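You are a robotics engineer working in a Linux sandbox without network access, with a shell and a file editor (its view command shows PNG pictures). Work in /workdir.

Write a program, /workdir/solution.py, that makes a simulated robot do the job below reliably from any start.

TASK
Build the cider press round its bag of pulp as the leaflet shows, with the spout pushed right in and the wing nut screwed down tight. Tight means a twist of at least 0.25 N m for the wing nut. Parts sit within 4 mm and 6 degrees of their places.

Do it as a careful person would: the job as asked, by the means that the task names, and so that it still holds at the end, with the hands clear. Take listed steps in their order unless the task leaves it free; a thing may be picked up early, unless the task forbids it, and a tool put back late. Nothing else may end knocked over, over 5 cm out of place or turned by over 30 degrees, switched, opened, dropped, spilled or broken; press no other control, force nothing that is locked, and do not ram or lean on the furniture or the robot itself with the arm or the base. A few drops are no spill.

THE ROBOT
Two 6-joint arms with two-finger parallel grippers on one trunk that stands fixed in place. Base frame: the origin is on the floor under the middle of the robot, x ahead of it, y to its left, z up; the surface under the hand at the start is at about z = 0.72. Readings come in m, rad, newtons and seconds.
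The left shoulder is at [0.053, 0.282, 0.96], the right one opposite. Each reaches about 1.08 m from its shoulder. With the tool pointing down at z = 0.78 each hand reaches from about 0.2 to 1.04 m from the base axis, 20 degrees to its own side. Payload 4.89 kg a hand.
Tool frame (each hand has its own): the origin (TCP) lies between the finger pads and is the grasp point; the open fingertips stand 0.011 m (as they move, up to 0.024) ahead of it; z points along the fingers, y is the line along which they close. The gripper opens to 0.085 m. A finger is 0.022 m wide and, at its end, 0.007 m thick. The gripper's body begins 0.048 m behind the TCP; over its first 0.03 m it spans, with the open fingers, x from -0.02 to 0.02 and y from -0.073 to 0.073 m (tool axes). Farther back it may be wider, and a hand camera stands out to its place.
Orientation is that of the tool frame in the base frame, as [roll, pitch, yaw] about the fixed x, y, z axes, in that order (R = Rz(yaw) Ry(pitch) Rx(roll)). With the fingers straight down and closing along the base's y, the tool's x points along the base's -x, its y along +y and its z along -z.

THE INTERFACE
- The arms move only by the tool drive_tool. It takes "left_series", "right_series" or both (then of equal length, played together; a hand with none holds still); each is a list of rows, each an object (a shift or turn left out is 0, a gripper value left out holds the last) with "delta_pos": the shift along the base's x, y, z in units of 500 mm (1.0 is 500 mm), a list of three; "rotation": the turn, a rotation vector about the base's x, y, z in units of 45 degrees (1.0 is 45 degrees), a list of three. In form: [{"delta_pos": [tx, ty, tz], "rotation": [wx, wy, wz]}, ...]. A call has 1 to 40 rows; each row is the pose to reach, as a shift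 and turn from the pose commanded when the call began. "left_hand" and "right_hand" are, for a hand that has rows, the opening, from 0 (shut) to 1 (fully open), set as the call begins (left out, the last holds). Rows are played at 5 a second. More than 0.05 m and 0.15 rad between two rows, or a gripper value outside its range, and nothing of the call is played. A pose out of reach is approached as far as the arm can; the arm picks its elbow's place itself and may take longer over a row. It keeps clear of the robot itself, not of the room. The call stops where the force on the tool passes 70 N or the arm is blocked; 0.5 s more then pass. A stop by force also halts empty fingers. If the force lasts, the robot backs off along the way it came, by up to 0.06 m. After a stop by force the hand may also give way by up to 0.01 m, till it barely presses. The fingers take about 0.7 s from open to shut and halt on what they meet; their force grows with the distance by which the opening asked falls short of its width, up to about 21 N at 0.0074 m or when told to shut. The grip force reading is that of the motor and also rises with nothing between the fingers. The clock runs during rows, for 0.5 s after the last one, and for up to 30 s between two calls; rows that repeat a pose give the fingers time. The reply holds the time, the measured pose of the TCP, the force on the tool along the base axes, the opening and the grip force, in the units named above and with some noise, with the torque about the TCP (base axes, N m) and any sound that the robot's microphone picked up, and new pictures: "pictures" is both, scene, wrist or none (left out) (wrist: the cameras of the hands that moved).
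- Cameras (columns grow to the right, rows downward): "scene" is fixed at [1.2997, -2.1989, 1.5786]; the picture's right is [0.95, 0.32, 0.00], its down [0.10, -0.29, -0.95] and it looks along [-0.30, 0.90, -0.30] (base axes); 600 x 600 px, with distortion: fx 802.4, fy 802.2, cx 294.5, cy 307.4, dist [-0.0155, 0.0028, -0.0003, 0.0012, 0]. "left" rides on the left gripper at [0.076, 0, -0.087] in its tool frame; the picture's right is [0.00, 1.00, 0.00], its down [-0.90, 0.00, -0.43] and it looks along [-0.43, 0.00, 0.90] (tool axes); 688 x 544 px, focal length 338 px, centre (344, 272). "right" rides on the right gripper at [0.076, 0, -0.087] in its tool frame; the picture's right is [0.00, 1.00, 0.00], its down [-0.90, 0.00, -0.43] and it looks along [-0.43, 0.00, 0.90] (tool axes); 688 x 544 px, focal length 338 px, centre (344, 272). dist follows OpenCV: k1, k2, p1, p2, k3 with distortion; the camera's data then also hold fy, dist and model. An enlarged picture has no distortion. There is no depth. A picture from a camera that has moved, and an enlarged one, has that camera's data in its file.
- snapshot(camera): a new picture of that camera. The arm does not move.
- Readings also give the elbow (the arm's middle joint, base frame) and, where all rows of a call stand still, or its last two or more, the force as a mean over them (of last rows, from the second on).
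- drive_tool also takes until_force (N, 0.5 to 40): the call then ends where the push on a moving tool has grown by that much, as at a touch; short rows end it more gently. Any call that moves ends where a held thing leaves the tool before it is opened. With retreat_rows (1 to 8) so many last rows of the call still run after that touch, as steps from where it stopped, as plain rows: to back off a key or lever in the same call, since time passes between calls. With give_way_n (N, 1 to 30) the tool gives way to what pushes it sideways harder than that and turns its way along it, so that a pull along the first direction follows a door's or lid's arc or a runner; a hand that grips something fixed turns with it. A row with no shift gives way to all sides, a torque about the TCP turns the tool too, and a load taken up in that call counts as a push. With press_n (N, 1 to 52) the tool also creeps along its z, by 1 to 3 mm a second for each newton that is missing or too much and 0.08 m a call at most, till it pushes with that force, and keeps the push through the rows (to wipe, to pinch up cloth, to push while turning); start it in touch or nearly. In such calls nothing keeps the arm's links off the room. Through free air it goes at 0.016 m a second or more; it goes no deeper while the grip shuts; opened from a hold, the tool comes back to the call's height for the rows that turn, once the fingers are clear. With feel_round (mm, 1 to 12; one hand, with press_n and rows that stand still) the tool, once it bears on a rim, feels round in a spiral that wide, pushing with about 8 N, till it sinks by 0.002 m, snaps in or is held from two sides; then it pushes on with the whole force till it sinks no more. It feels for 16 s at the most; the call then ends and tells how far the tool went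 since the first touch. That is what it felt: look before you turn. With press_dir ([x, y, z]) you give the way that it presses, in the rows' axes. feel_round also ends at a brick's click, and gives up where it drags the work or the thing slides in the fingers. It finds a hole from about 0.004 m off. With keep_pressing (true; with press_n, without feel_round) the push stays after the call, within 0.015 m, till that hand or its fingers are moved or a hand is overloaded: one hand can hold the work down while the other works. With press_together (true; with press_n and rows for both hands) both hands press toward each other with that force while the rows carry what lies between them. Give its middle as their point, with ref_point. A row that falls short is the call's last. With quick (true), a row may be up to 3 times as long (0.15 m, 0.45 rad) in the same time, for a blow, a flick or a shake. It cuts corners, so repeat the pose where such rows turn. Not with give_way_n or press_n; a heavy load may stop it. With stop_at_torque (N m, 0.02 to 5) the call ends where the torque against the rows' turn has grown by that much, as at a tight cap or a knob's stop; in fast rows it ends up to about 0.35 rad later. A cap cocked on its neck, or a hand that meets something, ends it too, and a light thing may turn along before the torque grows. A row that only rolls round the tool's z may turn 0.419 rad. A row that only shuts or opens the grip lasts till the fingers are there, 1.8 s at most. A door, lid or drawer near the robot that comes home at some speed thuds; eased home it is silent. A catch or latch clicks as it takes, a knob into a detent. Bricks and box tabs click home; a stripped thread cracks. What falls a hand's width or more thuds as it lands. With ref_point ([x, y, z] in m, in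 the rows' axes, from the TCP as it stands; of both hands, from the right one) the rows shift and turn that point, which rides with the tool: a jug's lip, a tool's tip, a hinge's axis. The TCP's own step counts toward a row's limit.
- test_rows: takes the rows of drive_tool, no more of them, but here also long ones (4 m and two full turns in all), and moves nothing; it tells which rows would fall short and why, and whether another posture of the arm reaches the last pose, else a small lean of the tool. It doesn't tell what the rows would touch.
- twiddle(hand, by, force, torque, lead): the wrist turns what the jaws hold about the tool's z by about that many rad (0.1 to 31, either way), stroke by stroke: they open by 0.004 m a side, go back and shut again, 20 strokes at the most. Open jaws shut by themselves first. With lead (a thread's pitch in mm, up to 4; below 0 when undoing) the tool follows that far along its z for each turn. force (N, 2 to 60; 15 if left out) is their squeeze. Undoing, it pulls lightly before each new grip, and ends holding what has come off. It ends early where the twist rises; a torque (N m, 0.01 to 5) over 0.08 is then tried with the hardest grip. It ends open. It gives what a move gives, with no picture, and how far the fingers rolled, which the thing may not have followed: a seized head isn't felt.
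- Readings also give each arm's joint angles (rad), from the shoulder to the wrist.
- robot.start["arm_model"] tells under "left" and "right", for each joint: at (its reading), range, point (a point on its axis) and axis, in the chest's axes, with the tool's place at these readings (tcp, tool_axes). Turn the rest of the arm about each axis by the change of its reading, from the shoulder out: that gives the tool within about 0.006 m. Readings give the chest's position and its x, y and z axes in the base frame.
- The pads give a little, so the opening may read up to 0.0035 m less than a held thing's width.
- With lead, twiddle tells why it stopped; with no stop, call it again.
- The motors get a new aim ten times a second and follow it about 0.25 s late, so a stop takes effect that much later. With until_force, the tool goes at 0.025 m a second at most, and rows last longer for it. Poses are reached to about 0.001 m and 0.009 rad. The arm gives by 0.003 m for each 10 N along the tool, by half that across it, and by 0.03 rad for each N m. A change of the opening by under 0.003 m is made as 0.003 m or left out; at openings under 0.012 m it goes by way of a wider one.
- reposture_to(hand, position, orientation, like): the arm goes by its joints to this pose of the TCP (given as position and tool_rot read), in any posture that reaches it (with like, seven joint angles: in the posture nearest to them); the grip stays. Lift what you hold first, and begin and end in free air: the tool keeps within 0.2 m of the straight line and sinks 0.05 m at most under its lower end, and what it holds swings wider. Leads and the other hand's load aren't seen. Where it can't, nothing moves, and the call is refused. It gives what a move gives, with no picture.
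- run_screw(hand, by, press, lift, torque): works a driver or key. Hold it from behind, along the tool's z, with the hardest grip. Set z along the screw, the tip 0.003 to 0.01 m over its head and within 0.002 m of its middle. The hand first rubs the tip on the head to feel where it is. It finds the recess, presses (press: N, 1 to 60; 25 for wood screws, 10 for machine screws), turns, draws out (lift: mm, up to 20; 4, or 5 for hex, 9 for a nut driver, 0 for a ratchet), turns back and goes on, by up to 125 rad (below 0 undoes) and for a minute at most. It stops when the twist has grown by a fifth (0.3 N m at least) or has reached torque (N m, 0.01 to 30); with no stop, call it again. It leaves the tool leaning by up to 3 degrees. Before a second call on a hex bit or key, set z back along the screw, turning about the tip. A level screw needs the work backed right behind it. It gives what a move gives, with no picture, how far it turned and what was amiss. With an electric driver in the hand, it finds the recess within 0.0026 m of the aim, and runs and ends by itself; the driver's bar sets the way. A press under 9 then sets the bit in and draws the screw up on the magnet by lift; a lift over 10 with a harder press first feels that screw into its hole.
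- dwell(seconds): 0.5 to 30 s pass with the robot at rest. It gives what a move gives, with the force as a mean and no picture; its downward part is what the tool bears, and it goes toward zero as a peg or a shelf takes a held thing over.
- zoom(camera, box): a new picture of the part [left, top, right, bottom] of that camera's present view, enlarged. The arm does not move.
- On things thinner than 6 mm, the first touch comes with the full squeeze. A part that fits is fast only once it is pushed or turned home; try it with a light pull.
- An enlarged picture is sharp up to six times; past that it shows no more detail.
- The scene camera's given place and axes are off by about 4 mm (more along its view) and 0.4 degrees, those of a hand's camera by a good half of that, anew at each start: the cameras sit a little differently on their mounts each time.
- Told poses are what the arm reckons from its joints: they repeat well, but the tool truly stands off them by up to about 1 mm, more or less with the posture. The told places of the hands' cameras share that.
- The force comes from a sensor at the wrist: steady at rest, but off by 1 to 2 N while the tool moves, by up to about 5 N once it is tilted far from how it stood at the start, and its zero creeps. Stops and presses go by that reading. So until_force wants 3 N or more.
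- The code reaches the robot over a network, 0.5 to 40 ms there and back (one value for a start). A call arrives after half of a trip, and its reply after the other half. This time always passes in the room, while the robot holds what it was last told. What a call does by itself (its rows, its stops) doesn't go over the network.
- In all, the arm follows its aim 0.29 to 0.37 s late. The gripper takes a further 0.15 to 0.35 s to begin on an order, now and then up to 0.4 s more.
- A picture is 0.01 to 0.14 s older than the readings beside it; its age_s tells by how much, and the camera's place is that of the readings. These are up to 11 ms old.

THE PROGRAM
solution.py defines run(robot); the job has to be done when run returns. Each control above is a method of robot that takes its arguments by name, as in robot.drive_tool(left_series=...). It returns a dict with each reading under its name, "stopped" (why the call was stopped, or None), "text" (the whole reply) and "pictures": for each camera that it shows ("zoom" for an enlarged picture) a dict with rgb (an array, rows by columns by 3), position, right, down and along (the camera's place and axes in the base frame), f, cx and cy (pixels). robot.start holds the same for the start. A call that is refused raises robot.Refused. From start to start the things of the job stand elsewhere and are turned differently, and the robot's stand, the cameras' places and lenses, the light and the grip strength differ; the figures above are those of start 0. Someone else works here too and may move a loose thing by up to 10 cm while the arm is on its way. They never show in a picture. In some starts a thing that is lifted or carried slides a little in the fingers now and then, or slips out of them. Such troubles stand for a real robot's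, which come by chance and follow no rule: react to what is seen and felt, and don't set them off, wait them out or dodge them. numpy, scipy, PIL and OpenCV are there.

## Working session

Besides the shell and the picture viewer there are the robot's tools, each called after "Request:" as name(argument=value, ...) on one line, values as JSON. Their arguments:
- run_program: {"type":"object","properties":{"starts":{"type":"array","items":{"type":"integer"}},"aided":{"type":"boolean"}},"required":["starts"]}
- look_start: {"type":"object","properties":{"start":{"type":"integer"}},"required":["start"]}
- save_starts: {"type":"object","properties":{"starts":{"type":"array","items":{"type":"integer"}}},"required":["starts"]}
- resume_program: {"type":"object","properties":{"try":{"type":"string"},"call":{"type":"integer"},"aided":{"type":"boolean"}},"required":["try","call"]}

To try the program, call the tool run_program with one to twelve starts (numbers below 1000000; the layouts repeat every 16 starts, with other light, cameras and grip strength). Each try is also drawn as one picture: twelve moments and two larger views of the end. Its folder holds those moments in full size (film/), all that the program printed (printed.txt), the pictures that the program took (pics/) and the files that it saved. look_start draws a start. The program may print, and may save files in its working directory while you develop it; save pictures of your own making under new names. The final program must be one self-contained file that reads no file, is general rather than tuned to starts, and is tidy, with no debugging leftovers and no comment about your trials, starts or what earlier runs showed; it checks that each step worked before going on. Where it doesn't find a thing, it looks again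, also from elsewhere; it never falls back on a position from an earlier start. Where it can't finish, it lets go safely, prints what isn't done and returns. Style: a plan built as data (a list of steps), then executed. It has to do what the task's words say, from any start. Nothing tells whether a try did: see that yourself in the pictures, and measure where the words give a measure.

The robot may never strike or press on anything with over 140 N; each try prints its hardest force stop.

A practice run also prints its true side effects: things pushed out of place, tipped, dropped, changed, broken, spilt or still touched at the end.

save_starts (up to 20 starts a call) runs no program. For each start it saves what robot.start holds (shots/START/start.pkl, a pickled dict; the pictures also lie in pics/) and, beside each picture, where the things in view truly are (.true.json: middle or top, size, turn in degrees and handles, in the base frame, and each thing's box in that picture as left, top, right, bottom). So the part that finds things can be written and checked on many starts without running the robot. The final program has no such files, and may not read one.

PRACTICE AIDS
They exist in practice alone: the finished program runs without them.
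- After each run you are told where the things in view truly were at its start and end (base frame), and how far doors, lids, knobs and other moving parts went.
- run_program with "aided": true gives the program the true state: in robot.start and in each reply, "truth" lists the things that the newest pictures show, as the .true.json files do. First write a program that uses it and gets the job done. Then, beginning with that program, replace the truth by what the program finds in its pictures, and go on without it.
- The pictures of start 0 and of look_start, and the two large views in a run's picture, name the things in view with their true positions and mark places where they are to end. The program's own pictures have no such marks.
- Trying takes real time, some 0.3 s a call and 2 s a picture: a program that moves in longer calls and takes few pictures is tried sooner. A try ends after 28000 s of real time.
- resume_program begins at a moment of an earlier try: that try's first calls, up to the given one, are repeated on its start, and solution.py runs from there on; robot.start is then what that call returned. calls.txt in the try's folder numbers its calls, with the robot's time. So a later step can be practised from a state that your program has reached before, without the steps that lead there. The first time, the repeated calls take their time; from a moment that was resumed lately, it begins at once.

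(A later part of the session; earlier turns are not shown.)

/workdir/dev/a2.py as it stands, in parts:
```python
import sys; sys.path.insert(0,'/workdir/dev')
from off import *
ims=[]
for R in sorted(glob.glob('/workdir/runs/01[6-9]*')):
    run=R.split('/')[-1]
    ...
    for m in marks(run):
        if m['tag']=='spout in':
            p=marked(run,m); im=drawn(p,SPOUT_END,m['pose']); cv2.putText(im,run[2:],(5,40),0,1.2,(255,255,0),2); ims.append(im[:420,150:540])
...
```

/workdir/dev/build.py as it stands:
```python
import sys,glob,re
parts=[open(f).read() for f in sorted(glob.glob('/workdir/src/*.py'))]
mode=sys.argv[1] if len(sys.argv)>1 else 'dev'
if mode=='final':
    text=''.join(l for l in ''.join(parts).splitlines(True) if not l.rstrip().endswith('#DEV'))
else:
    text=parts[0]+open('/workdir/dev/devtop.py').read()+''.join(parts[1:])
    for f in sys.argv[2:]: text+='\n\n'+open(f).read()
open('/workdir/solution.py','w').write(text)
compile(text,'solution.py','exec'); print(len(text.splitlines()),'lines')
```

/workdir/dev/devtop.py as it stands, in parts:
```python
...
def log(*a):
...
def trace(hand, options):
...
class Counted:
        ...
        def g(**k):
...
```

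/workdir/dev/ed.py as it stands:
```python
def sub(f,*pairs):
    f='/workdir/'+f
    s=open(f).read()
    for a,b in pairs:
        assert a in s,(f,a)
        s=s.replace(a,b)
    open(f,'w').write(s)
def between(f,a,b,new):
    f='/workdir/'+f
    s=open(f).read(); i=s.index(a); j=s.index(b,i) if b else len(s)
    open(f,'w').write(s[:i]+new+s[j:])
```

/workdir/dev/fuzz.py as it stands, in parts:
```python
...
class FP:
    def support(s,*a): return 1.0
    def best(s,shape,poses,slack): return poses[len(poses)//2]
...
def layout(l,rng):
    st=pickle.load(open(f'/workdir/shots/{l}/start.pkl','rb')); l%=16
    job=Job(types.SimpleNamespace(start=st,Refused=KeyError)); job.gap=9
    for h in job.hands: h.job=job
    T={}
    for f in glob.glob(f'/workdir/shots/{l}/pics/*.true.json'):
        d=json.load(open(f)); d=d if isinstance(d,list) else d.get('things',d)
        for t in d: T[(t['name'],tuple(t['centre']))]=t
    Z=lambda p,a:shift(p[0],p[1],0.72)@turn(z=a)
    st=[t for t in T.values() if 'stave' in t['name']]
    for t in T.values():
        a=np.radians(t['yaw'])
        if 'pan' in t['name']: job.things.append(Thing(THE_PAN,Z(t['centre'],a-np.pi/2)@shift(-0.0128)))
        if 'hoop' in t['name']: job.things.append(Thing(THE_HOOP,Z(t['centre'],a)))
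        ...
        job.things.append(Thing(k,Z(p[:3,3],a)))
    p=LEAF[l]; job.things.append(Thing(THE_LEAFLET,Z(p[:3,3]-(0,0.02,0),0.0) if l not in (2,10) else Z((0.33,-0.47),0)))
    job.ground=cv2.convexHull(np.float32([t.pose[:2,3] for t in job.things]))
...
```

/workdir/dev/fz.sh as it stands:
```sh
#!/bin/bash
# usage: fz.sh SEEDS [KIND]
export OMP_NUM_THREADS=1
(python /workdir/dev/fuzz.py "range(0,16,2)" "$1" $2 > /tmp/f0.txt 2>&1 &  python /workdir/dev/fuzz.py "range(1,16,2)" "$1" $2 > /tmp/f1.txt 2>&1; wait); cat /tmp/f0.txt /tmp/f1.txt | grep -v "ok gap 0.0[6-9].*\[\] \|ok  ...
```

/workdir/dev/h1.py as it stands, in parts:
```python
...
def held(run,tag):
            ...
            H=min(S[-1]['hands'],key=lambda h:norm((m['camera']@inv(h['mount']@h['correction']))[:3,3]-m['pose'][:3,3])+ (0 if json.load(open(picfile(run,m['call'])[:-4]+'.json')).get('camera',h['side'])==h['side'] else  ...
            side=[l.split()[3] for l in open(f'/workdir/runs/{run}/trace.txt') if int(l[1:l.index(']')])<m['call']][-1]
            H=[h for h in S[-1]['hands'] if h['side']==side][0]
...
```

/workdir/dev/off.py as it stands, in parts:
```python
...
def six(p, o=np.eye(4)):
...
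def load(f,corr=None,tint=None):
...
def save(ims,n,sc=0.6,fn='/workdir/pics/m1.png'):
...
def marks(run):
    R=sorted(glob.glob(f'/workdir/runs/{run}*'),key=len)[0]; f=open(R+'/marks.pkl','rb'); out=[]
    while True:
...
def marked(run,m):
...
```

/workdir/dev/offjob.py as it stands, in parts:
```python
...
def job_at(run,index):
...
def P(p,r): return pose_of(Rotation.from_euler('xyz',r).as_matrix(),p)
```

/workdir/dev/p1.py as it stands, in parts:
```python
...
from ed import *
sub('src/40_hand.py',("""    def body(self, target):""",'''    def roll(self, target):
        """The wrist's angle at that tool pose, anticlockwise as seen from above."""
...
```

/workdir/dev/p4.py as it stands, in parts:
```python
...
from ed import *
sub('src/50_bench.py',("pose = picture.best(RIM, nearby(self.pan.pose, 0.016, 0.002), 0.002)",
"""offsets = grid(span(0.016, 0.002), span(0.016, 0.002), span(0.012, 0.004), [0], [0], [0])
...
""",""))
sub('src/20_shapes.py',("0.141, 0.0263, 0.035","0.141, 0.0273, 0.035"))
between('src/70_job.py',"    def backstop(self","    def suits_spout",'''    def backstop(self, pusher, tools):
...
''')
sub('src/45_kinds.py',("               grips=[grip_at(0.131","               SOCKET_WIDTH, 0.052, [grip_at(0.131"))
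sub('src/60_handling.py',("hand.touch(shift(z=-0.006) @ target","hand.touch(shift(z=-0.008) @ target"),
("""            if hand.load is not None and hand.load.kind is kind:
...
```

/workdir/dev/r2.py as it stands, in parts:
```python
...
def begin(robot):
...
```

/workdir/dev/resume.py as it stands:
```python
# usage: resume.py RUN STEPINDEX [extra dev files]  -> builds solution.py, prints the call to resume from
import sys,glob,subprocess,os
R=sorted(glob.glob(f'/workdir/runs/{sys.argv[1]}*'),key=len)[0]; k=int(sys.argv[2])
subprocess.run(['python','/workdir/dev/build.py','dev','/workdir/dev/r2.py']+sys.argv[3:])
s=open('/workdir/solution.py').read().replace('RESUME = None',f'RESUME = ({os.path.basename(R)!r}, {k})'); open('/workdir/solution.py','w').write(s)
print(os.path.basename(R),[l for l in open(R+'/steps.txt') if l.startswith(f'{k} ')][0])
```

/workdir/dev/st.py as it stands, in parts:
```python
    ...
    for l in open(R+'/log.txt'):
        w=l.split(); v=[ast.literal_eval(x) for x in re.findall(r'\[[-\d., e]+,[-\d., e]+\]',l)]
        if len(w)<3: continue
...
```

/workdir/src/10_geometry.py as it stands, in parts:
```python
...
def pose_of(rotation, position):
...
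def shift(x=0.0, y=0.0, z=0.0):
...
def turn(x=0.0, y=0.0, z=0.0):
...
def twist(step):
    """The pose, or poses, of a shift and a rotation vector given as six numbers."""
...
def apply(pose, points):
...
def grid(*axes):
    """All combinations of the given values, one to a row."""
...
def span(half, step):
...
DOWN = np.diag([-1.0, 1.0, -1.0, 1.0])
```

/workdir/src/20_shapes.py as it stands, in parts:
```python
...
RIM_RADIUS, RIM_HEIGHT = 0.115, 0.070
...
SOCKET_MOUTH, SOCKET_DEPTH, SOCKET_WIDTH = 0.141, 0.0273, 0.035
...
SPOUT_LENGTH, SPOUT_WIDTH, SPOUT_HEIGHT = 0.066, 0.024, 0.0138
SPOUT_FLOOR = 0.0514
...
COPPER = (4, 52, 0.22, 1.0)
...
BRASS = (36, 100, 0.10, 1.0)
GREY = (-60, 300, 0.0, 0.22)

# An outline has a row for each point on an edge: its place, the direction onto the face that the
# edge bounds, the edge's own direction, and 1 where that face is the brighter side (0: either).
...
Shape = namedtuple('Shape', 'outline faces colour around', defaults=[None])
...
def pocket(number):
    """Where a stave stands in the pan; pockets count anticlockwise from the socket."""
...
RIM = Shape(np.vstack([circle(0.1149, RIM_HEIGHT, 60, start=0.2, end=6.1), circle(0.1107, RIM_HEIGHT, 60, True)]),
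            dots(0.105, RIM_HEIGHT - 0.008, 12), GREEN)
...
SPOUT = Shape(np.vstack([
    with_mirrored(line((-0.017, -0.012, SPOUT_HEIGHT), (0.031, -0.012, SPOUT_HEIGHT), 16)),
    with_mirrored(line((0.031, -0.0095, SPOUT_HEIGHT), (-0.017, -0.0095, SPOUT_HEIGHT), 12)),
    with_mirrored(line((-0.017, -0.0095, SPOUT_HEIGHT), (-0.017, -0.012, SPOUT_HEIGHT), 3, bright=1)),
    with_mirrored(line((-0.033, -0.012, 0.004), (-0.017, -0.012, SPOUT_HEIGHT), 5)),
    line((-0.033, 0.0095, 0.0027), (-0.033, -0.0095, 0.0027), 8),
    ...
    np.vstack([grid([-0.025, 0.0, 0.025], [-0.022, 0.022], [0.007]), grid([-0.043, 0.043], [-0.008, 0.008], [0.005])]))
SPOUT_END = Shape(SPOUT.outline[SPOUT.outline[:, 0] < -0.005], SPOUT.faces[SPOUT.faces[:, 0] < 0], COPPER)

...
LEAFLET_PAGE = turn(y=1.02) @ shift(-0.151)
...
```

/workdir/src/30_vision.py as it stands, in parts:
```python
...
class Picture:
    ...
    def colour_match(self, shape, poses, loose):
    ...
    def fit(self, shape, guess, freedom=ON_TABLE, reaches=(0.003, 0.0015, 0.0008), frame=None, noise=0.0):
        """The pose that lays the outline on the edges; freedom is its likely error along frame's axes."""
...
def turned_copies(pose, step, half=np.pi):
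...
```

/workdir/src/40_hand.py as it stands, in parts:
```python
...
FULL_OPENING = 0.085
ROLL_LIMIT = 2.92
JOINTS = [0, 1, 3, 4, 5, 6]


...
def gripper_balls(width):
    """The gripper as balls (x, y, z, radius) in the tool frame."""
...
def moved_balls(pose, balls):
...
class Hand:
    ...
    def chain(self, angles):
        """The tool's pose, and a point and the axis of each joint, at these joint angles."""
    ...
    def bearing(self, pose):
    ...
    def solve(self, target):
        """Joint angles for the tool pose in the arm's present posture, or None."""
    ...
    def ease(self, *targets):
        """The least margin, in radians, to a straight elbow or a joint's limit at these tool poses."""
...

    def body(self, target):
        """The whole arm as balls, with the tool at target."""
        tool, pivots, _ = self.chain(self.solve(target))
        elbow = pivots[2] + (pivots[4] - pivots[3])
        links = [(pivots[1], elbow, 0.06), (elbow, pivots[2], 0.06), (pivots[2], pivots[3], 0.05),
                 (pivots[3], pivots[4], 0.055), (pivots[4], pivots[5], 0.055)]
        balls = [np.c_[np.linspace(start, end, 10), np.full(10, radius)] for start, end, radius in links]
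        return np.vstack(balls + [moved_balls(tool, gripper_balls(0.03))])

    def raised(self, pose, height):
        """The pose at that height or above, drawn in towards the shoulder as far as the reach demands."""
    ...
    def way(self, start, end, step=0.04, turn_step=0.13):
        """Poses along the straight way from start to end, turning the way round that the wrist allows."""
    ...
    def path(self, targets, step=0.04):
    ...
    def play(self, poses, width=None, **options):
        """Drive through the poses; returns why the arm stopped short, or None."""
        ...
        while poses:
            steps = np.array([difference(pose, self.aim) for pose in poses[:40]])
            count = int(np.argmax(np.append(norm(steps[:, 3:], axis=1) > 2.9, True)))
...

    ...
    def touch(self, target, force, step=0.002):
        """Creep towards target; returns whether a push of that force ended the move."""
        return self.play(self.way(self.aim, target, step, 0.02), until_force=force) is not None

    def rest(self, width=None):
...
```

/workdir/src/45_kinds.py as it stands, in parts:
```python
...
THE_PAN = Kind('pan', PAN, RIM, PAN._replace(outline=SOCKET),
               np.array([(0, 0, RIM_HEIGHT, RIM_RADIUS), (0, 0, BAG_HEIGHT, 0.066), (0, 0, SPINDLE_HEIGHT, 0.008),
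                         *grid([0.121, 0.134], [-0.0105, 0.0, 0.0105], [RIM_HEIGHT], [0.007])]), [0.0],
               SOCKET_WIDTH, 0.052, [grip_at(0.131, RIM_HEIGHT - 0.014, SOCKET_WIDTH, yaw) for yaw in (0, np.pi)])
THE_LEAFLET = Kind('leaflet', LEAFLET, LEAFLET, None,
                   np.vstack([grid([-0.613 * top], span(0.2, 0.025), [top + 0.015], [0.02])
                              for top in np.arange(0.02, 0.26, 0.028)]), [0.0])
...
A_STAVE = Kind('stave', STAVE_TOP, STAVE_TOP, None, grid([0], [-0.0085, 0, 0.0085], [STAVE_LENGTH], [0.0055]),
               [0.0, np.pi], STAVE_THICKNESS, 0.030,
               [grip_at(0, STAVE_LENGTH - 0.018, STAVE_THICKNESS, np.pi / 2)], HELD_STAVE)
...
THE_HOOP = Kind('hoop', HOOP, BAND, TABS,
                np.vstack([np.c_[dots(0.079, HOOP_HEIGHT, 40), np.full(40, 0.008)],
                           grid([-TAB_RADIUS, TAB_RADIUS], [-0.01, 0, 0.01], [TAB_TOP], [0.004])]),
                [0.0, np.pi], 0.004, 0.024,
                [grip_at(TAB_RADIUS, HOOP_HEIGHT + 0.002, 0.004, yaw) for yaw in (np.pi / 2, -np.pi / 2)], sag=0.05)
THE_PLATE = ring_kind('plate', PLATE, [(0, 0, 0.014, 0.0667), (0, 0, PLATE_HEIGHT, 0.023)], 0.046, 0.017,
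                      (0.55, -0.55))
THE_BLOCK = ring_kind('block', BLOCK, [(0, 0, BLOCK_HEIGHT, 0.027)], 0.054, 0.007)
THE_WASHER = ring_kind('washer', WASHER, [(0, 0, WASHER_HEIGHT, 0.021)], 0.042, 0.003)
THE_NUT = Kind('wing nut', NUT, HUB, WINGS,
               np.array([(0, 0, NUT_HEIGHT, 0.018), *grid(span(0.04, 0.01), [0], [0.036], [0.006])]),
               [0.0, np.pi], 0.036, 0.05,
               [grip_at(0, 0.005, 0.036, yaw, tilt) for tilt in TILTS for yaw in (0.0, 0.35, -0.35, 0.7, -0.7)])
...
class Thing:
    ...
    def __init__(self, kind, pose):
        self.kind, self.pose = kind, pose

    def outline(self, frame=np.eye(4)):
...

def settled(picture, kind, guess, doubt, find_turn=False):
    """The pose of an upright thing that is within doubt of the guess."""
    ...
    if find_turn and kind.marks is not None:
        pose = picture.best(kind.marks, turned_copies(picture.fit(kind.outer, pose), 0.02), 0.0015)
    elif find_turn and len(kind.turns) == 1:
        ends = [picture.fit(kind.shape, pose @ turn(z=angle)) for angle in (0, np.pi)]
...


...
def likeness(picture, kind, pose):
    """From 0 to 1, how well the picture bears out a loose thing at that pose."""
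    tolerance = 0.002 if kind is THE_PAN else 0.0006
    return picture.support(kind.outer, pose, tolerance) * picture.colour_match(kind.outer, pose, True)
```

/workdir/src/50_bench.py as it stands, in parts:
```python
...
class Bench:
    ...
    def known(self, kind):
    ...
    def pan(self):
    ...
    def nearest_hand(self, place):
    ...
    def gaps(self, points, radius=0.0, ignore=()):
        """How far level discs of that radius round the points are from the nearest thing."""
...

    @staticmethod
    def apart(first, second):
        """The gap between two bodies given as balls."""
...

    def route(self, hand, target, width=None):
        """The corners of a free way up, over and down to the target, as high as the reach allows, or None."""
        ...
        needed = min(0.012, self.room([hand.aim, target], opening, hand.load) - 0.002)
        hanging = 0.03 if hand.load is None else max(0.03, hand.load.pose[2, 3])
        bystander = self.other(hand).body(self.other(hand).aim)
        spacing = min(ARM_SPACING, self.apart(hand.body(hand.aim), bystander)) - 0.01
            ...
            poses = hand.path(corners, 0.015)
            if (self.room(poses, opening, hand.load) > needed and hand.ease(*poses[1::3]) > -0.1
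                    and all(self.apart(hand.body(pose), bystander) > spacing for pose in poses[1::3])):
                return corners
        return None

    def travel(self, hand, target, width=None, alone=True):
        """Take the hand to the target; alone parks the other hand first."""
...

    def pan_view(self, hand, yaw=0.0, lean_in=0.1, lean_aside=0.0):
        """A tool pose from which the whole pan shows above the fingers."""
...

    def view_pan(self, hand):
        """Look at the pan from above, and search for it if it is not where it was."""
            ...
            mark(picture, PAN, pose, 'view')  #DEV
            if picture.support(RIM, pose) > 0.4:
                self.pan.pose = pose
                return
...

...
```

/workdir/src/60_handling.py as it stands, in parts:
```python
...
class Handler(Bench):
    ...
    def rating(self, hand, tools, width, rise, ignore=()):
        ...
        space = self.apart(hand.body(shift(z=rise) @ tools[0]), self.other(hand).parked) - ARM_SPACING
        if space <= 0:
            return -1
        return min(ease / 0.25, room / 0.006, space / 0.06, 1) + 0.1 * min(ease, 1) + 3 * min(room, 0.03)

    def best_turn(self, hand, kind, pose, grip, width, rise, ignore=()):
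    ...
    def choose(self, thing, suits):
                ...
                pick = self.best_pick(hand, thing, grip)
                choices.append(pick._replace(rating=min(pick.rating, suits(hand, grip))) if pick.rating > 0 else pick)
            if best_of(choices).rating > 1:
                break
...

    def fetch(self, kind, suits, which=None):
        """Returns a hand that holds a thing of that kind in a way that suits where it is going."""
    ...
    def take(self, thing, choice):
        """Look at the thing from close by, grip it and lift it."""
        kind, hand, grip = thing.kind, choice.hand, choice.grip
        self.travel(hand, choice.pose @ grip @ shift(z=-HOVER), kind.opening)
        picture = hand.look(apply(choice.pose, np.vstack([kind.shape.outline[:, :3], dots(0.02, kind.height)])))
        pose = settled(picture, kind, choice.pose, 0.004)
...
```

View /workdir/pics/m1.png

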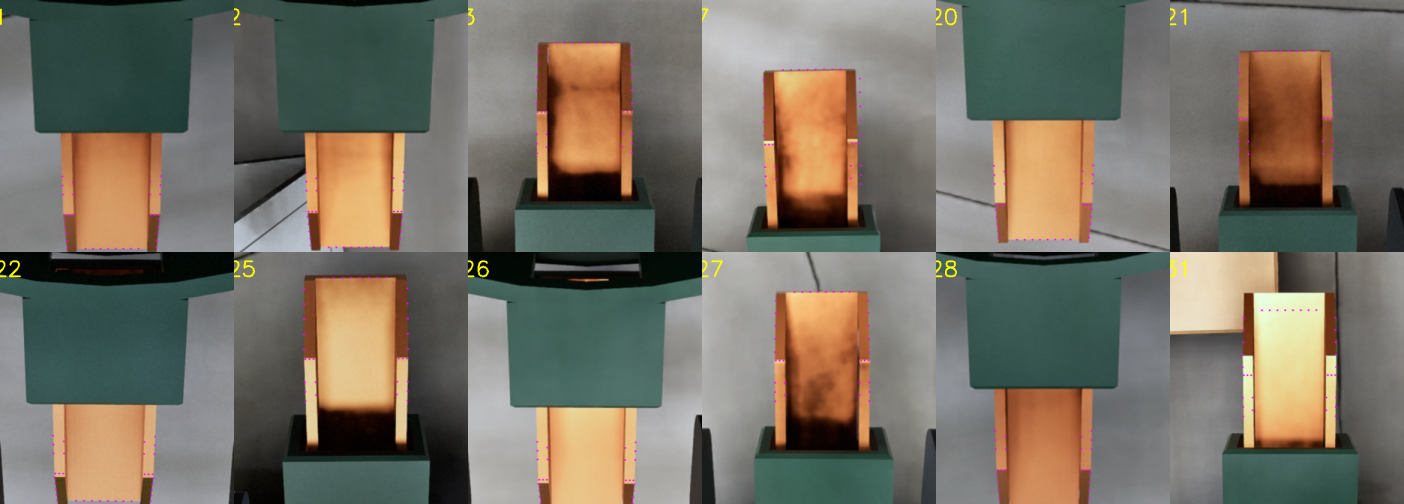

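```bash
cd /workdir && git init -q 2>/dev/null; mkdir -p dev/bak && cp -r src dev/bak/src_019 && rm -rf .git && python - <<'E'
import sys; sys.path.insert(0,'dev')
from ed import *
sub('src/20_shapes.py',
 ("GREY = (-60, 300, 0.0, 0.22)\n","GREY = (-60, 300, 0.0, 0.22)\nGLARING_COPPER = (4, 70, 0.1, 1.0)\n"),
 ("SPOUT_END = Shape(SPOUT.outline[SPOUT.outline[:, 0] < -0.005], SPOUT.faces[SPOUT.faces[:, 0] < 0], COPPER)",
  "SPOUT_END = Shape(SPOUT.outline[SPOUT.outline[:, 0] < -0.005], SPOUT.faces[SPOUT.faces[:, 0] < 0], GLARING_COPPER)"))
sub('src/40_hand.py',
 ('''    def body(self, target):
        """The whole arm as balls, with the tool at target."""
        tool, pivots, _ = self.chain(self.solve(target))
''','''    def links(self, target):
        """The arm as balls, with the tool at target."""
        pivots = self.chain(self.solve(target))[1]
'''),
 ('''        balls = [np.c_[np.linspace(start, end, 10), np.full(10, radius)] for start, end, radius in links]
        return np.vstack(balls + [moved_balls(tool, gripper_balls(0.03))])
''','''        return np.vstack([np.c_[np.linspace(start, end, 10), np.full(10, radius)] for start, end, radius in links])

    def body(self, target):
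        return np.vstack([self.links(target), moved_balls(target, gripper_balls(0.03))])
'''),
 ('''        return self.play(self.way(self.aim, target, step, 0.02), until_force=force) is not None
''','''        step = max(step, norm(target[:3, 3] - self.aim[:3, 3]) / (MOST_ROWS - 1))
        return self.play(self.way(self.aim, target, step, 0.02), until_force=force) is not None
'''),
 ("for pose in poses[:40]])","for pose in poses[:MOST_ROWS]])"),
 ("ROLL_LIMIT = 2.92\n","ROLL_LIMIT = 2.92\nMOST_ROWS = 40\n"))
sub('src/45_kinds.py',
 ('''        pose = picture.best(kind.marks, turned_copies(picture.fit(kind.outer, pose), 0.02), 0.0015)
''','''        turned = picture.best(kind.marks, turned_copies(picture.fit(kind.outer, pose), 0.02), 0.0015)
        turned = picture.fit(kind.shape, turned, reaches=(0.002, 0.0012, 0.0008))
        if kind is not THE_PAN or shows_socket(picture, turned):
            return turned
'''),
 ('''def settled(picture''','''def shows_socket(picture, pan):
    return picture.support(THE_PAN.marks, pan, 0.001) > 0.5


def settled(picture'''),
 ('''    tolerance = 0.002 if kind is THE_PAN else 0.0006
    return picture.support(kind.outer, pose, tolerance) * picture.colour_match(kind.outer, pose, True)
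''','''    if kind is THE_PAN:
        return picture.support(RIM, pose, 0.002) * shows_socket(picture, pose)
    return picture.support(kind.outer, pose, 0.0006) * picture.colour_match(kind.outer, pose, True)
'''),
 ("        self.kind, self.pose = kind, pose\n","        self.kind, self.pose, self.tries = kind, pose, []\n"))
sub('src/50_bench.py',
 ('''    @staticmethod
    def apart(''','''    def arm_room(self, hand, tools):
        """The least gap between the arm's links and the things or the table, at these tool poses."""
        balls = np.vstack([hand.links(tool) for tool in tools])
        return (np.minimum(self.gaps(balls[:, :3]), balls[:, 2] - self.table) - balls[:, 3]).min()

    @staticmethod
    def apart('''),
 ('''hand.ease(*poses[1::3]) > -0.1
''','''hand.ease(*poses[1::3]) > -0.1
                    and self.arm_room(hand, poses[1::3]) > 0
'''),
 ("            if picture.support(RIM, pose) > 0.4:\n","            if picture.support(RIM, pose) > 0.3:\n"))
sub('src/60_handling.py',
 ('''        if space <= 0:
            return -1
        return min(ease / 0.25, room / 0.006, space / 0.06, 1) + 0.1 * min(ease, 1) + 3 * min(room, 0.03)
''','''        least = min(ease / 0.25, room / 0.006, space / 0.06, (self.arm_room(hand, tools) - 0.005) / 0.02, 1)
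        return least + 0.1 * min(ease, 1) + 3 * min(room, 0.03) if least > 0 else -1
'''),
 ('''                choices.append(pick._replace(rating=min(pick.rating, suits(hand, grip))) if pick.rating > 0 else pick)
''','''                rating = min(pick.rating, suits(hand, grip)) if pick.rating > 0 else -1
                failures = sum(tried.hand is hand and tried.grip is grip for tried in thing.tries)
                choices.append(pick._replace(rating=rating * 0.2 ** failures))
'''),
 ('''        kind, hand, grip = thing.kind, choice.hand, choice.grip
''','''        kind, hand, grip = thing.kind, choice.hand, choice.grip
        thing.tries.append(choice)
'''))
E
cat > dev/a3.py <<'E'
import sys; sys.path.insert(0,'/workdir/dev')
from off import *
for R in sorted(glob.glob('/workdir/runs/01[6-9]*')):
    run=R.split('/')[-1]
    if not os.path.exists(R+'/marks.pkl'): continue
    M=marks(run); out=[]
    for i,m in enumerate(M):
        if m['tag']=='spout in':
            p=marked(run,m); seat=M[i-1]['pose']@shift(SOCKET_MOUTH + SPOUT_LENGTH / 2 - SOCKET_DEPTH, 0, SPOUT_FLOOR) @ turn(z=np.pi)
            slides = seat @ twist(grid(span(0.02, 0.0005), *[[0]] * 5))
            pose = p.fit(SPOUT_END, p.best(SPOUT_END, slides, 0.0005), [0.01, 0.002, 1e-5, 1e-5, 1e-5, 0.02],(0.001, 0.0006))
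            out.append(('spout',six(pose,seat)[:2].tolist(),round(p.support(SPOUT_END,pose),2)))
        if m['tag'] in('view',) or m['tag']=='pan' and i<4:
            p=marked(run,m); g=m['pose']
            if run=='019_start22' and m['call']>350: g=[k for k in M if k['tag']=='pan' and k['call']<350][-1]['pose']
            q=settled(p,THE_PAN,g,0.02,True)
            out.append((m['call'],round(p.support(RIM,q),2),round(p.support(THE_PAN.marks,q,0.001),2),int(six(q,g)[5])))
    print(run,str(out).replace('np.float64','')[:330])
E
python dev/a3.py
```

```text
016_start1 [(4, (0.98), (1.0), 0), (30, (0.99), (1.0), 0), ('spout', [-0.0, 0.0], (1.0))]
016_start15 [(4, (0.29), (0.97), 0), (11, (0.28), (1.0), 0), (15, (0.42), (0.4), 0)]
016_start2 [(4, (0.52), (0.87), 0), (8, (0.4), (0.1), 19), (12, (1.0), (0.67), 0), ('spout', [1.3, -0.2], (0.91))]
016_start3 [(4, (0.35), (1.0), 0)]
017_start15 []
017_start17 []
017_start5 []
017_start8 []
018_start15 [(6, (0.29), (0.97), 0)]
018_start3 [(6, (0.3), (1.0), 0), ('spout', [-0.3, -0.1], (1.0))]
018_start6 [(6, (0.42), (1.0), 0)]
018_start7 [(6, (0.32), (1.0), 0), ('spout', [2.3, -0.3], (0.53))]
019_start20 [(12, (0.24), (0.67), 0), (74, (0.92), (1.0), 0), (86, (0.93), (0.97), 0), ('spout', [-0.3, 0.2], (0.82)), (105, (0.93), (0.97), 0)]
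019_start21 [(6, (0.93), (0.23), 0), (66, (0.91), (1.0), 0), ('spout', [1.9, -0.4], (1.0)), (85, (0.92), (0.77), 0), (360, (0.42), (0.6), 11), (371, (0.42), (0.97), 0), (382, (0.42), (0.8), 0), (393, (0.41), (0.93), 0)]
019_start22 [(6, (0.99), (1.0), 0), (69, (0.91), (0.9), 0), ('spout', [1.8, 0.3], (0.82)), (89, (0.92), (0.87), 0), (362, (0.47), (0.0), 0), (386, (0.46), (0.0), -4), (395, (0.48), (0.0), 110), (404, (0.47), (0.0), -5)]
019_start25 [(12, (0.62), (1.0), 0), (71, (0.92), (1.0), 0), ('spout', [-0.6, 0.2], (1.0)), (90, (0.94), (1.0), 0), (347, (0.43), (0.9), 0)]
019_start26 [(12, (0.98), (0.97), 0), (86, (0.92), (0.93), 0), ('spout', [1.4, 0.0], (0.82)), (106, (0.92), (0.9), 0), (306, (0.62), (0.9), 0)]
019_start27 [(12, (0.41), (1.0), 0), (74, (0.94), (0.93), 0), ('spout', [1.6, -0.4], (1.0)), (93, (0.9), (1.0), 0), (120, (0.88), (0.97), 0), (374, (0.56), (0.33), 0), (443, (0.43), (0.0), 0)]
019_start28 [(6, (0.58), (0.7), 0), (66, (0.92), (0.87), 0), ('spout', [0.6, 0.3], (1.0)), (84, (0.91), (0.9), 0), (198, (0.63), (0.87), 0)]
019_start31 [(6, (0.88), (1.0), 0), (59, (0.93), (0.67), 0), (67, (0.98), (0.67), 0), (76, (0.92), (0.93), 0), ('spout', [-0.9, -0.1], (0.62)), (97, (0.92), (0.93), 0), (140, (0.94), (0.97), 0), (183, (0.84), (0.97), 0), (226, (0.96), (0.93), 0)]
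```

```bash
cd /workdir && python - <<'E'
import sys; sys.path.insert(0,'dev')
from ed import *
sub('src/45_kinds.py',
 ("picture.support(THE_PAN.marks, pan, 0.001) > 0.5","picture.support(THE_PAN.marks, pan, 0.0015) > 0.5"),
 ('''        if kind is not THE_PAN or shows_socket(picture, turned):
            return turned
''','''        return turned if kind is not THE_PAN or shows_socket(picture, turned) else picture.fit(kind.outer, pose)
'''),
 ("    elif find_turn and len(kind.turns) == 1:","    if find_turn and len(kind.turns) == 1:"))
between('src/50_bench.py','    def pan_view(','    def view_pan(','''    @staticmethod
    def viewpoint(hand, place, distance, yaw, lean_in, lean_aside):
        """A tool pose that points at the place, leaning in further if the reach demands it, or None."""
        centre = shift(*place) @ turn(z=hand.bearing(shift(*place)))
        views = (centre @ turn(lean_aside, -lean_in - more) @ turn(z=yaw) @ DOWN
                 @ shift(-0.01, 0, -distance / np.cos(lean_in + more) ** 0.5) for more in np.arange(0, 0.6, 0.05))
        return next((view for view in views if hand.ease(view) > 0.1), None)

    def pan_view(self, hand, yaw=0.0, lean_in=0.1, lean_aside=0.0):
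        """A tool pose from which the whole pan shows above the fingers."""
        return self.viewpoint(hand, self.pan.pose[:3, 3] + (0, 0, RIM_HEIGHT), 0.25, yaw, lean_in, lean_aside)

''')
E
cat > dev/d1.py <<'E'
def run(robot):
    job, first = begin(robot)
    rng = np.random.default_rng(SEED)
    for n, (kind, where) in enumerate(DROPS):
        try:
            hand = job.fetch(kind, anywhere, (lambda: job.known(A_STAVE)[int(rng.integers(len(job.known(A_STAVE))))]) if kind is A_STAVE else None)
            origin = hand.aim[:3, 3].copy()
            goal = (job.pan.pose @ pocket(int(rng.integers(14))))[:3, 3] if kind is A_STAVE else job.pan.pose[:3, 3]
            p = origin + where * (goal - origin)
            T = hand.raised(pose_of(hand.aim[:3, :3], (p[0], p[1], 0)), job.table + 0.281 + max(0.03, hand.load.pose[2, 3]))
            job.travel(hand, T)
            at = (hand.tool @ hand.load.pose)[:3, 3]; hand.load = None
            d = (goal - origin)[:2] / norm((goal - origin)[:2]) * 0.03
            hand.play(hand.way(hand.aim, hand.raised(shift(*d) @ hand.aim, 0), 0.01), 0.085)
            hand.aim = hand.tool
            hand = job.nearest_hand(at); pics = []
            for a in (-2.3, -0.8, 0.8, 2.3):
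                v = job.viewpoint(hand, (at[0], at[1], job.table + 0.05), 0.3, a, 0.3 * np.cos(a), 0.3 * np.sin(a))
                if v is None or job.route(hand, v, 0.085) is None: continue
                job.travel(hand, v, FULL_OPENING)
                r = hand.robot.snapshot(camera=hand.side); pics.append(r['pictures'][hand.side])
            pickle.dump(dict(kind=kind.name, at=at, pics=pics, tint=hand.tint, corr=hand.correction, table=job.table, truth=r.get('truth'),
                             things=[(t.kind.name, t.pose) for t in job.things], built=[(t.kind.name, t.pose) for t in job.built]), open(f'drop{n}.pkl', 'wb'))
            log('dropped', kind.name, at, len(pics))
        except Exception as e:
            import traceback; log('CRASH', traceback.format_exc())
            for h in job.hands: h.load = None
E
cat > dev/d1a.py <<'E'
SEED = 1
DROPS = [(THE_WASHER, 0.4), (THE_NUT, 0.3), (THE_BLOCK, 0.7), (A_STAVE, 1.0), (A_STAVE, 0.0), (A_STAVE, 0.75), (THE_PLATE, 0.5), (A_STAVE, 0.45), (THE_HOOP, 0.5)]
E
python dev/resume.py 019_start20 11 dev/d1.py dev/d1a.py
```

```text
1729 lines
019_start20 11 181 stand stave 6 in its pocket
```

Request:
resume_program(try="019_start20", call=181, aided=true)

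```text
start 20: the program ran to its end; ended at 477 s after 19 calls; force stops 0; side effects: none; picture: runs/020_start20/film.png
truly, at the start (base frame, m): press pan middle [0.501, -0.172, 0.84], turned 107.0 degrees; oak stave middle [0.537, -0.591, 0.79], turned 167.0 degrees; oak stave middle [0.549, -0.534, 0.79], turned 167.0 degrees; oak stave middle [0.562, -0.477, 0.79], turned 167.0 degrees; oak stave middle [0.575, -0.421, 0.79], turned 167.0 degrees; oak stave middle [0.488, -0.55, 0.79], turned 167.0 degrees; oak stave middle [0.501, -0.493, 0.79], turned 167.0 degrees; oak stave middle [0.514, -0.437, 0.79], turned 167.0 degrees; oak stave middle [0.449, 0.059, 0.79], turned 158.0 degrees; oak stave middle [0.471, 0.113, 0.79], turned 158.0 degrees; oak stave middle [0.492, 0.167, 0.79], turned 158.0 degrees; oak stave middle [0.514, 0.221, 0.79], turned 158.0 degrees; oak stave middle [0.408, 0.107, 0.79], turned 158.0 degrees; oak stave middle [0.43, 0.161, 0.79], turned 158.0 degrees; oak stave middle [0.451, 0.215, 0.79], turned 158.0 degrees; basket hoop middle [0.749, -0.586, 0.741], turned -36.0 degrees
truly, at the end (base frame, m): press pan middle [0.494, -0.176, 0.84], turned 106.0 degrees; oak stave middle [0.537, -0.591, 0.79], turned 167.0 degrees; oak stave middle [0.549, -0.534, 0.79], turned 167.0 degrees; oak stave middle [0.562, -0.477, 0.79], turned 167.0 degrees; oak stave middle [0.575, -0.421, 0.79], turned 167.0 degrees; oak stave middle [0.488, -0.55, 0.79], turned 167.0 degrees; oak stave middle [0.501, -0.493, 0.79], turned 167.0 degrees; oak stave middle [0.514, -0.437, 0.79], turned 167.0 degrees; oak stave middle [0.547, -0.143, 0.834], turned -151.0 degrees; oak stave middle [0.471, 0.113, 0.79],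 turned 158.0 degrees; oak stave middle [0.432, -0.123, 0.834], turned -48.0 degrees; oak stave middle [0.461, -0.107, 0.834], turned -74.0 degrees; oak stave middle [0.525, -0.117, 0.834], turned -125.0 degrees; oak stave middle [0.494, -0.105, 0.834], turned -100.0 degrees; oak stave middle [0.451, 0.215, 0.79], turned 158.0 degrees; basket hoop middle [0.749, -0.586, 0.741], turned -36.0 degrees
```

```bash
cd /workdir && cut -c1-200 runs/020_start20/log.txt | head -40
```

```text
[181] choice washer 1.165 right [0.0, 0.0, 25.3, 0.0, 0.0, 0.0] [806.5, -175.0, 719.8, -0.0, -0.0, 2094.9]
[182] CRASH Traceback (most recent call last):
  File "solution.py", line 1704, in run
    hand = job.fetch(kind, anywhere, (lambda: job.known(A_STAVE)[int(rng.integers(len(job.known(A_STAVE))))]) if kind is A_STAVE else None)
  File "solution.py", line 1126, in fetch
    self.take(thing, choice)
    ~~~~~~~~~^^^^^^^^^^^^^^^
  File "solution.py", line 1139, in take
    self.travel(hand, choice.pose @ grip @ shift(z=-HOVER), kind.opening)
    ~~~~~~~~~~~^^^^^^^^^^^^^^^^^^^^^^^^^^^^^^^^^^^^^^^^^^^^^^^^^^^^^^^^^^
  File "solution.py", line 908, in travel
    raise Setback(f'there is no free way for the {hand.side} hand')
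<run_path>.Setback: there is no free way for the right hand

[182] choice wing nut 1.165 right [0.0, 0.0, 28.0, 0.0, 0.0, 0.0] [724.5, -10.7, 719.8, -0.0, -0.0, 14.9]
[182] CRASH Traceback (most recent call last):
  File "solution.py", line 1704, in run
    hand = job.fetch(kind, anywhere, (lambda: job.known(A_STAVE)[int(rng.integers(len(job.known(A_STAVE))))]) if kind is A_STAVE else None)
  File "solution.py", line 1126, in fetch
    self.take(thing, choice)
    ~~~~~~~~~^^^^^^^^^^^^^^^
  File "solution.py", line 1139, in take
    self.travel(hand, choice.pose @ grip @ shift(z=-HOVER), kind.opening)
    ~~~~~~~~~~~^^^^^^^^^^^^^^^^^^^^^^^^^^^^^^^^^^^^^^^^^^^^^^^^^^^^^^^^^^
  File "solution.py", line 908, in travel
    raise Setback(f'there is no free way for the {hand.side} hand')
<run_path>.Setback: there is no free way for the right hand

[182] choice block 1.165 right [0.0, 0.0, 27.2, 0.0, 0.0, 0.0] [713.8, -250.5, 719.8, -0.0, -0.0, 2102.5]
[182] CRASH Traceback (most recent call last):
  File "solution.py", line 1704, in run
    hand = job.fetch(kind, anywhere, (lambda: job.known(A_STAVE)[int(rng.integers(len(job.known(A_STAVE))))]) if kind is A_STAVE else None)
  File "solution.py", line 1126, in fetch
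    self.take(thing, choice)
    ~~~~~~~~~^^^^^^^^^^^^^^^
  File "solution.py", line 1139, in take
    self.travel(hand, choice.pose @ grip @ shift(z=-HOVER), kind.opening)
    ~~~~~~~~~~~^^^^^^^^^^^^^^^^^^^^^^^^^^^^^^^^^^^^^^^^^^^^^^^^^^^^^^^^^^
  File "solution.py", line 908, in travel
    raise Setback(f'there is no free way for the {hand.side} hand')
```

```bash
cd /workdir && cat > dev/a1.py <<'E'
import sys; sys.path.insert(0,'/workdir/dev')
from offjob import *
job=job_at('019_start20',11)
print(job.known(THE_LEAFLET)[0].pose[:3,3])
for h in job.hands:
  for T in (h.home,shift(0.8,-0.175,0.75)@DOWN, shift(0.6,-0.55,0.86)@DOWN):
    if h.solve(T) is None: continue
    B=h.links(T); g=job.gaps(B[:,:3])-B[:,3]; k=g.argmin(); print(h.side,k,B[k],g[k].round(3), g[10:].min().round(3))
E
python dev/a1.py
```

```text
[ 0.366 -0.562  0.72 ]
left 0 [0.157 0.321 0.96  0.06 ] 0.265 0.532
right 0 [ 0.157 -0.322  0.96   0.06 ] -0.009 0.335
right 3 [ 0.153 -0.268  1.044  0.06 ] 0.054 0.103
right 1 [ 0.138 -0.305  1.004  0.06 ] 0.02 0.101
```

```bash
cd /workdir && cat > dev/a4.py <<'E'
import sys,re; sys.path.insert(0,'/workdir/dev')
from offjob import *
for run in ['019_start%d'%k for k in (20,21,22,25,26,27,28,31)]+['018_start3','018_start7']:
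    job=job_at(run,5); L=job.known(THE_LEAFLET)
    if not L: continue
    page=apply(L[0].pose@LEAFLET_PAGE,grid(span(0.15,0.01),span(0.215,0.01),[0]))
    h=job.hands[1]; best=(9,)
    for l in open(f'/workdir/runs/{run}/trace.txt'):
        if ' right [' not in l: continue
        v=[eval(x) for x in re.findall(r'\[[-\d., e]+,[-\d., e]+\]',l)[:2]]; T=P(*v)
        if h.solve(T) is None: continue
        B=h.links(T)[:10]; d=cdist(B[:,:3],page).min(1); best=min(best,(round(d.min(),3),int(d.argmin()),v[0]))
    print(run,L[0].pose[:2,3],best)
E
python dev/a4.py
```

```text
019_start20 [ 0.366 -0.562] (np.float64(0.046), 2, [0.8133, -0.6352, 0.7647])
019_start21 [ 0.357 -0.579] (np.float64(0.059), 0, [0.3792, -0.5453, 1.1985])
019_start22 [ 0.363 -0.559] (np.float64(0.055), 0, [0.3795, -0.5457, 1.1997])
019_start25 [ 0.38  -0.563] (np.float64(0.062), 2, [0.7077, -0.6867, 0.7658])
019_start26 [ 0.415 -0.447] (np.float64(0.089), 0, [0.3799, -0.5463, 1.1994])
019_start27 [ 0.417 -0.423] (np.float64(0.1), 0, [0.3798, -0.5465, 1.1998])
019_start28 [ 0.437 -0.513] (np.float64(0.108), 5, [0.864, -0.1514, 0.7984])
019_start31 [ 0.528 -0.58 ] (np.float64(0.205), 6, [0.8652, -0.1221, 0.7493])
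018_start3 [ 0.37 -0.53] (np.float64(0.055), 0, [0.3793, -0.5455, 1.1994])
018_start7 [ 0.376 -0.528] (np.float64(0.048), 2, [0.7788, -0.6624, 0.7641])
```

```bash
cd /workdir && python - <<'E'
import sys; sys.path.insert(0,'dev')
from ed import *
sub('src/40_hand.py',
 ('''    def links(self, target):
        """The arm as balls, with the tool at target."""''','''    def links(self, target, upper_arm=0.06):
        """The arm as balls, with the tool at target."""'''),
 ("links = [(pivots[1], elbow, 0.06),","links = [(pivots[1], elbow, upper_arm),"))
sub('src/50_bench.py',
 ('''        balls = np.vstack([hand.links(tool) for tool in tools])
''','''        # The upper arm has to work close to the leaflet, so it gets no margin beyond the leaflet's own.
        balls = np.vstack([hand.links(tool, upper_arm=0.02) for tool in tools])
'''))
E
dev/fz.sh "[0]"
```

```text
2 0 None None FAIL push the spout into its socket: there is no free way for the right hand gap 0.338 [] 27s
4 0 None None ok gap 0.076 [['brace', -0.2, 0.89]] 12s
10 0 None None FAIL push the spout into its socket: there is no free way for the right hand gap 0.338 [] 19s
5 0 None None ok gap 0.089 [['relay', 'spout']] 16s
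7 0 None None ok gap 0.075 [['relay', 'spout']] 17s
15 0 None None ok gap 0.083 [['NOTE room', 0.9676958797651597, 'right', [0.0, 0.0, 0.0, 0.0, 0.0, -150.0]], ['relay', 'wing nut']] 13s
16
```

```bash
cd /workdir && python - <<'E'
import sys; sys.path.insert(0,'dev')
from ed import *
sub('src/50_bench.py',
 ('''        hanging = 0.03 if hand.load is None else max(0.03, hand.load.pose[2, 3])
''','''        needed_by_arm = min(0.0, self.arm_room(hand, [hand.aim, target]) - 0.005)
        hanging = 0.03 if hand.load is None else max(0.03, hand.load.pose[2, 3])
'''),
 ("self.arm_room(hand, poses[1::3]) > 0\n","self.arm_room(hand, poses[1::3]) > needed_by_arm\n"))
sub('dev/fuzz.py',("Z((0.33,-0.47),0)","Z((0.415,-0.447),0)"))
E
python dev/fuzz.py "[2,10]" "[0]"; python dev/resume.py 019_start20 11 dev/d1.py dev/d1a.py
```

```text
2 0 None None ok gap 0.111 [['NOTE room', 1.0158884331802807, 'left', [0.0, 0.0, 0.0, 0.0, 0.0, 150.0]]] 16s
10 0 None None ok gap 0.080 [] 11s
1731 lines
019_start20 11 181 stand stave 6 in its pocket
```

Request:
resume_program(try="019_start20", call=181, aided=true)

```text
start 20: the program ran to its end; ended at 751 s after 145 calls; force stops 0; side effects: cpress nut on the floor; cpress hoop was dropped, not set down; cpress follower was dropped, not set down; cpress nut was dropped, not set down; cpress plate was dropped, not set down; picture: runs/021_start20/film.png
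truly, at the start (base frame, m): press pan middle [0.501, -0.172, 0.84], turned 107.0 degrees; oak stave middle [0.537, -0.591, 0.79], turned 167.0 degrees; oak stave middle [0.549, -0.534, 0.79], turned 167.0 degrees; oak stave middle [0.562, -0.477, 0.79], turned 167.0 degrees; oak stave middle [0.575, -0.421, 0.79], turned 167.0 degrees; oak stave middle [0.488, -0.55, 0.79], turned 167.0 degrees; oak stave middle [0.501, -0.493, 0.79], turned 167.0 degrees; oak stave middle [0.514, -0.437, 0.79], turned 167.0 degrees; oak stave middle [0.449, 0.059, 0.79], turned 158.0 degrees; oak stave middle [0.471, 0.113, 0.79], turned 158.0 degrees; oak stave middle [0.492, 0.167, 0.79], turned 158.0 degrees; oak stave middle [0.514, 0.221, 0.79], turned 158.0 degrees; oak stave middle [0.408, 0.107, 0.79], turned 158.0 degrees; oak stave middle [0.43, 0.161, 0.79], turned 158.0 degrees; oak stave middle [0.451, 0.215, 0.79], turned 158.0 degrees; basket hoop middle [0.749, -0.586, 0.741], turned -36.0 degrees
truly, at the end (base frame, m): press pan middle [0.494, -0.176, 0.84], turned 106.0 degrees; oak stave middle [0.503, -0.215, 0.934], turned 167.0 degrees; oak stave middle [0.549, -0.534, 0.79], turned 167.0 degrees; oak stave middle [0.561, -0.477, 0.79], turned 168.0 degrees; oak stave middle [0.578, -0.421, 0.79], turned 168.0 degrees; oak stave middle [0.307, -0.231, 0.725], turned 69.0 degrees; oak stave middle [0.501, -0.493, 0.79], turned 167.0 degrees; oak stave middle [0.605, -0.336, 0.725], turned 23.0 degrees; oak stave middle [0.547, -0.143, 0.834], turned -151.0 degrees; oak stave middle [0.33, 0.051, 0.725], turned 112.0 degrees; oak stave middle [0.432, -0.123, 0.834], turned -48.0 degrees; oak stave middle [0.461, -0.107, 0.834], turned -74.0 degrees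; oak stave middle [0.525, -0.117, 0.834], turned -125.0 degrees; oak stave middle [0.494, -0.105, 0.834], turned -100.0 degrees; oak stave middle [0.451, 0.215, 0.79], turned 158.0 degrees; basket hoop middle [0.638, -0.429, 0.799], turned -73.0 degrees
```

```bash
cd /workdir && grep -v "choice\|close" runs/021_start20/log.txt | cut -c1-160 | head -30; cat > dev/d2.py <<'E'
import sys; sys.path.insert(0,'/workdir/dev')
from off import *
ims=[]
for n in eval(sys.argv[2]):
    d=pickle.load(open(f'/workdir/runs/{sys.argv[1]}/drop{n}.pkl','rb'))
    for k in eval(sys.argv[3]):
        im=d['pics'][min(k,len(d['pics'])-1)]['rgb'].copy(); cv2.putText(im,f"{n} {d['kind']}",(5,40),0,1.2,(255,255,0),2); ims.append(im[:440])
save(ims,3,0.7)
E
python dev/d2.py 021_start20 "range(9)" "[1]"
```

```text
[199] dropped washer [0.6763, -0.1767, 1.0056] 4
[215] dropped wing nut [0.6521, -0.0618, 1.0023] 4
[232] dropped block [0.551, -0.2008, 1.0028] 4
[249] dropped stave [0.4149, -0.2137, 1.0011] 4
[257] dropped stave [0.4713, 0.1123, 1.0008] 0
[274] dropped stave [0.5029, -0.2269, 1.0007] 4
[292] dropped plate [0.5691, 0.0721, 0.9992] 4
[309] dropped stave [0.5326, -0.3199, 1.0012] 4
[326] dropped hoop [0.647, -0.4068, 1.0001] 4Traceback (most recent call last):
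  File "/workdir/dev/d2.py", line 7, in <module>
    im=d['pics'][min(k,len(d['pics'])-1)]['rgb'].copy(); cv2.putText(im,f"{n} {d['kind']}",(5,40),0,1.2,(255,255,0),2); ims.append(im[:440])
       ~~~~~~~~~^^^^^^^^^^^^^^^^^^^^^^^^^
IndexError: list index out of range
```

```bash
cd /workdir && python dev/d2.py 021_start20 "[0,1,2,3,5,6,7,8]" "[1]" && echo ok
```

```text
ok
```

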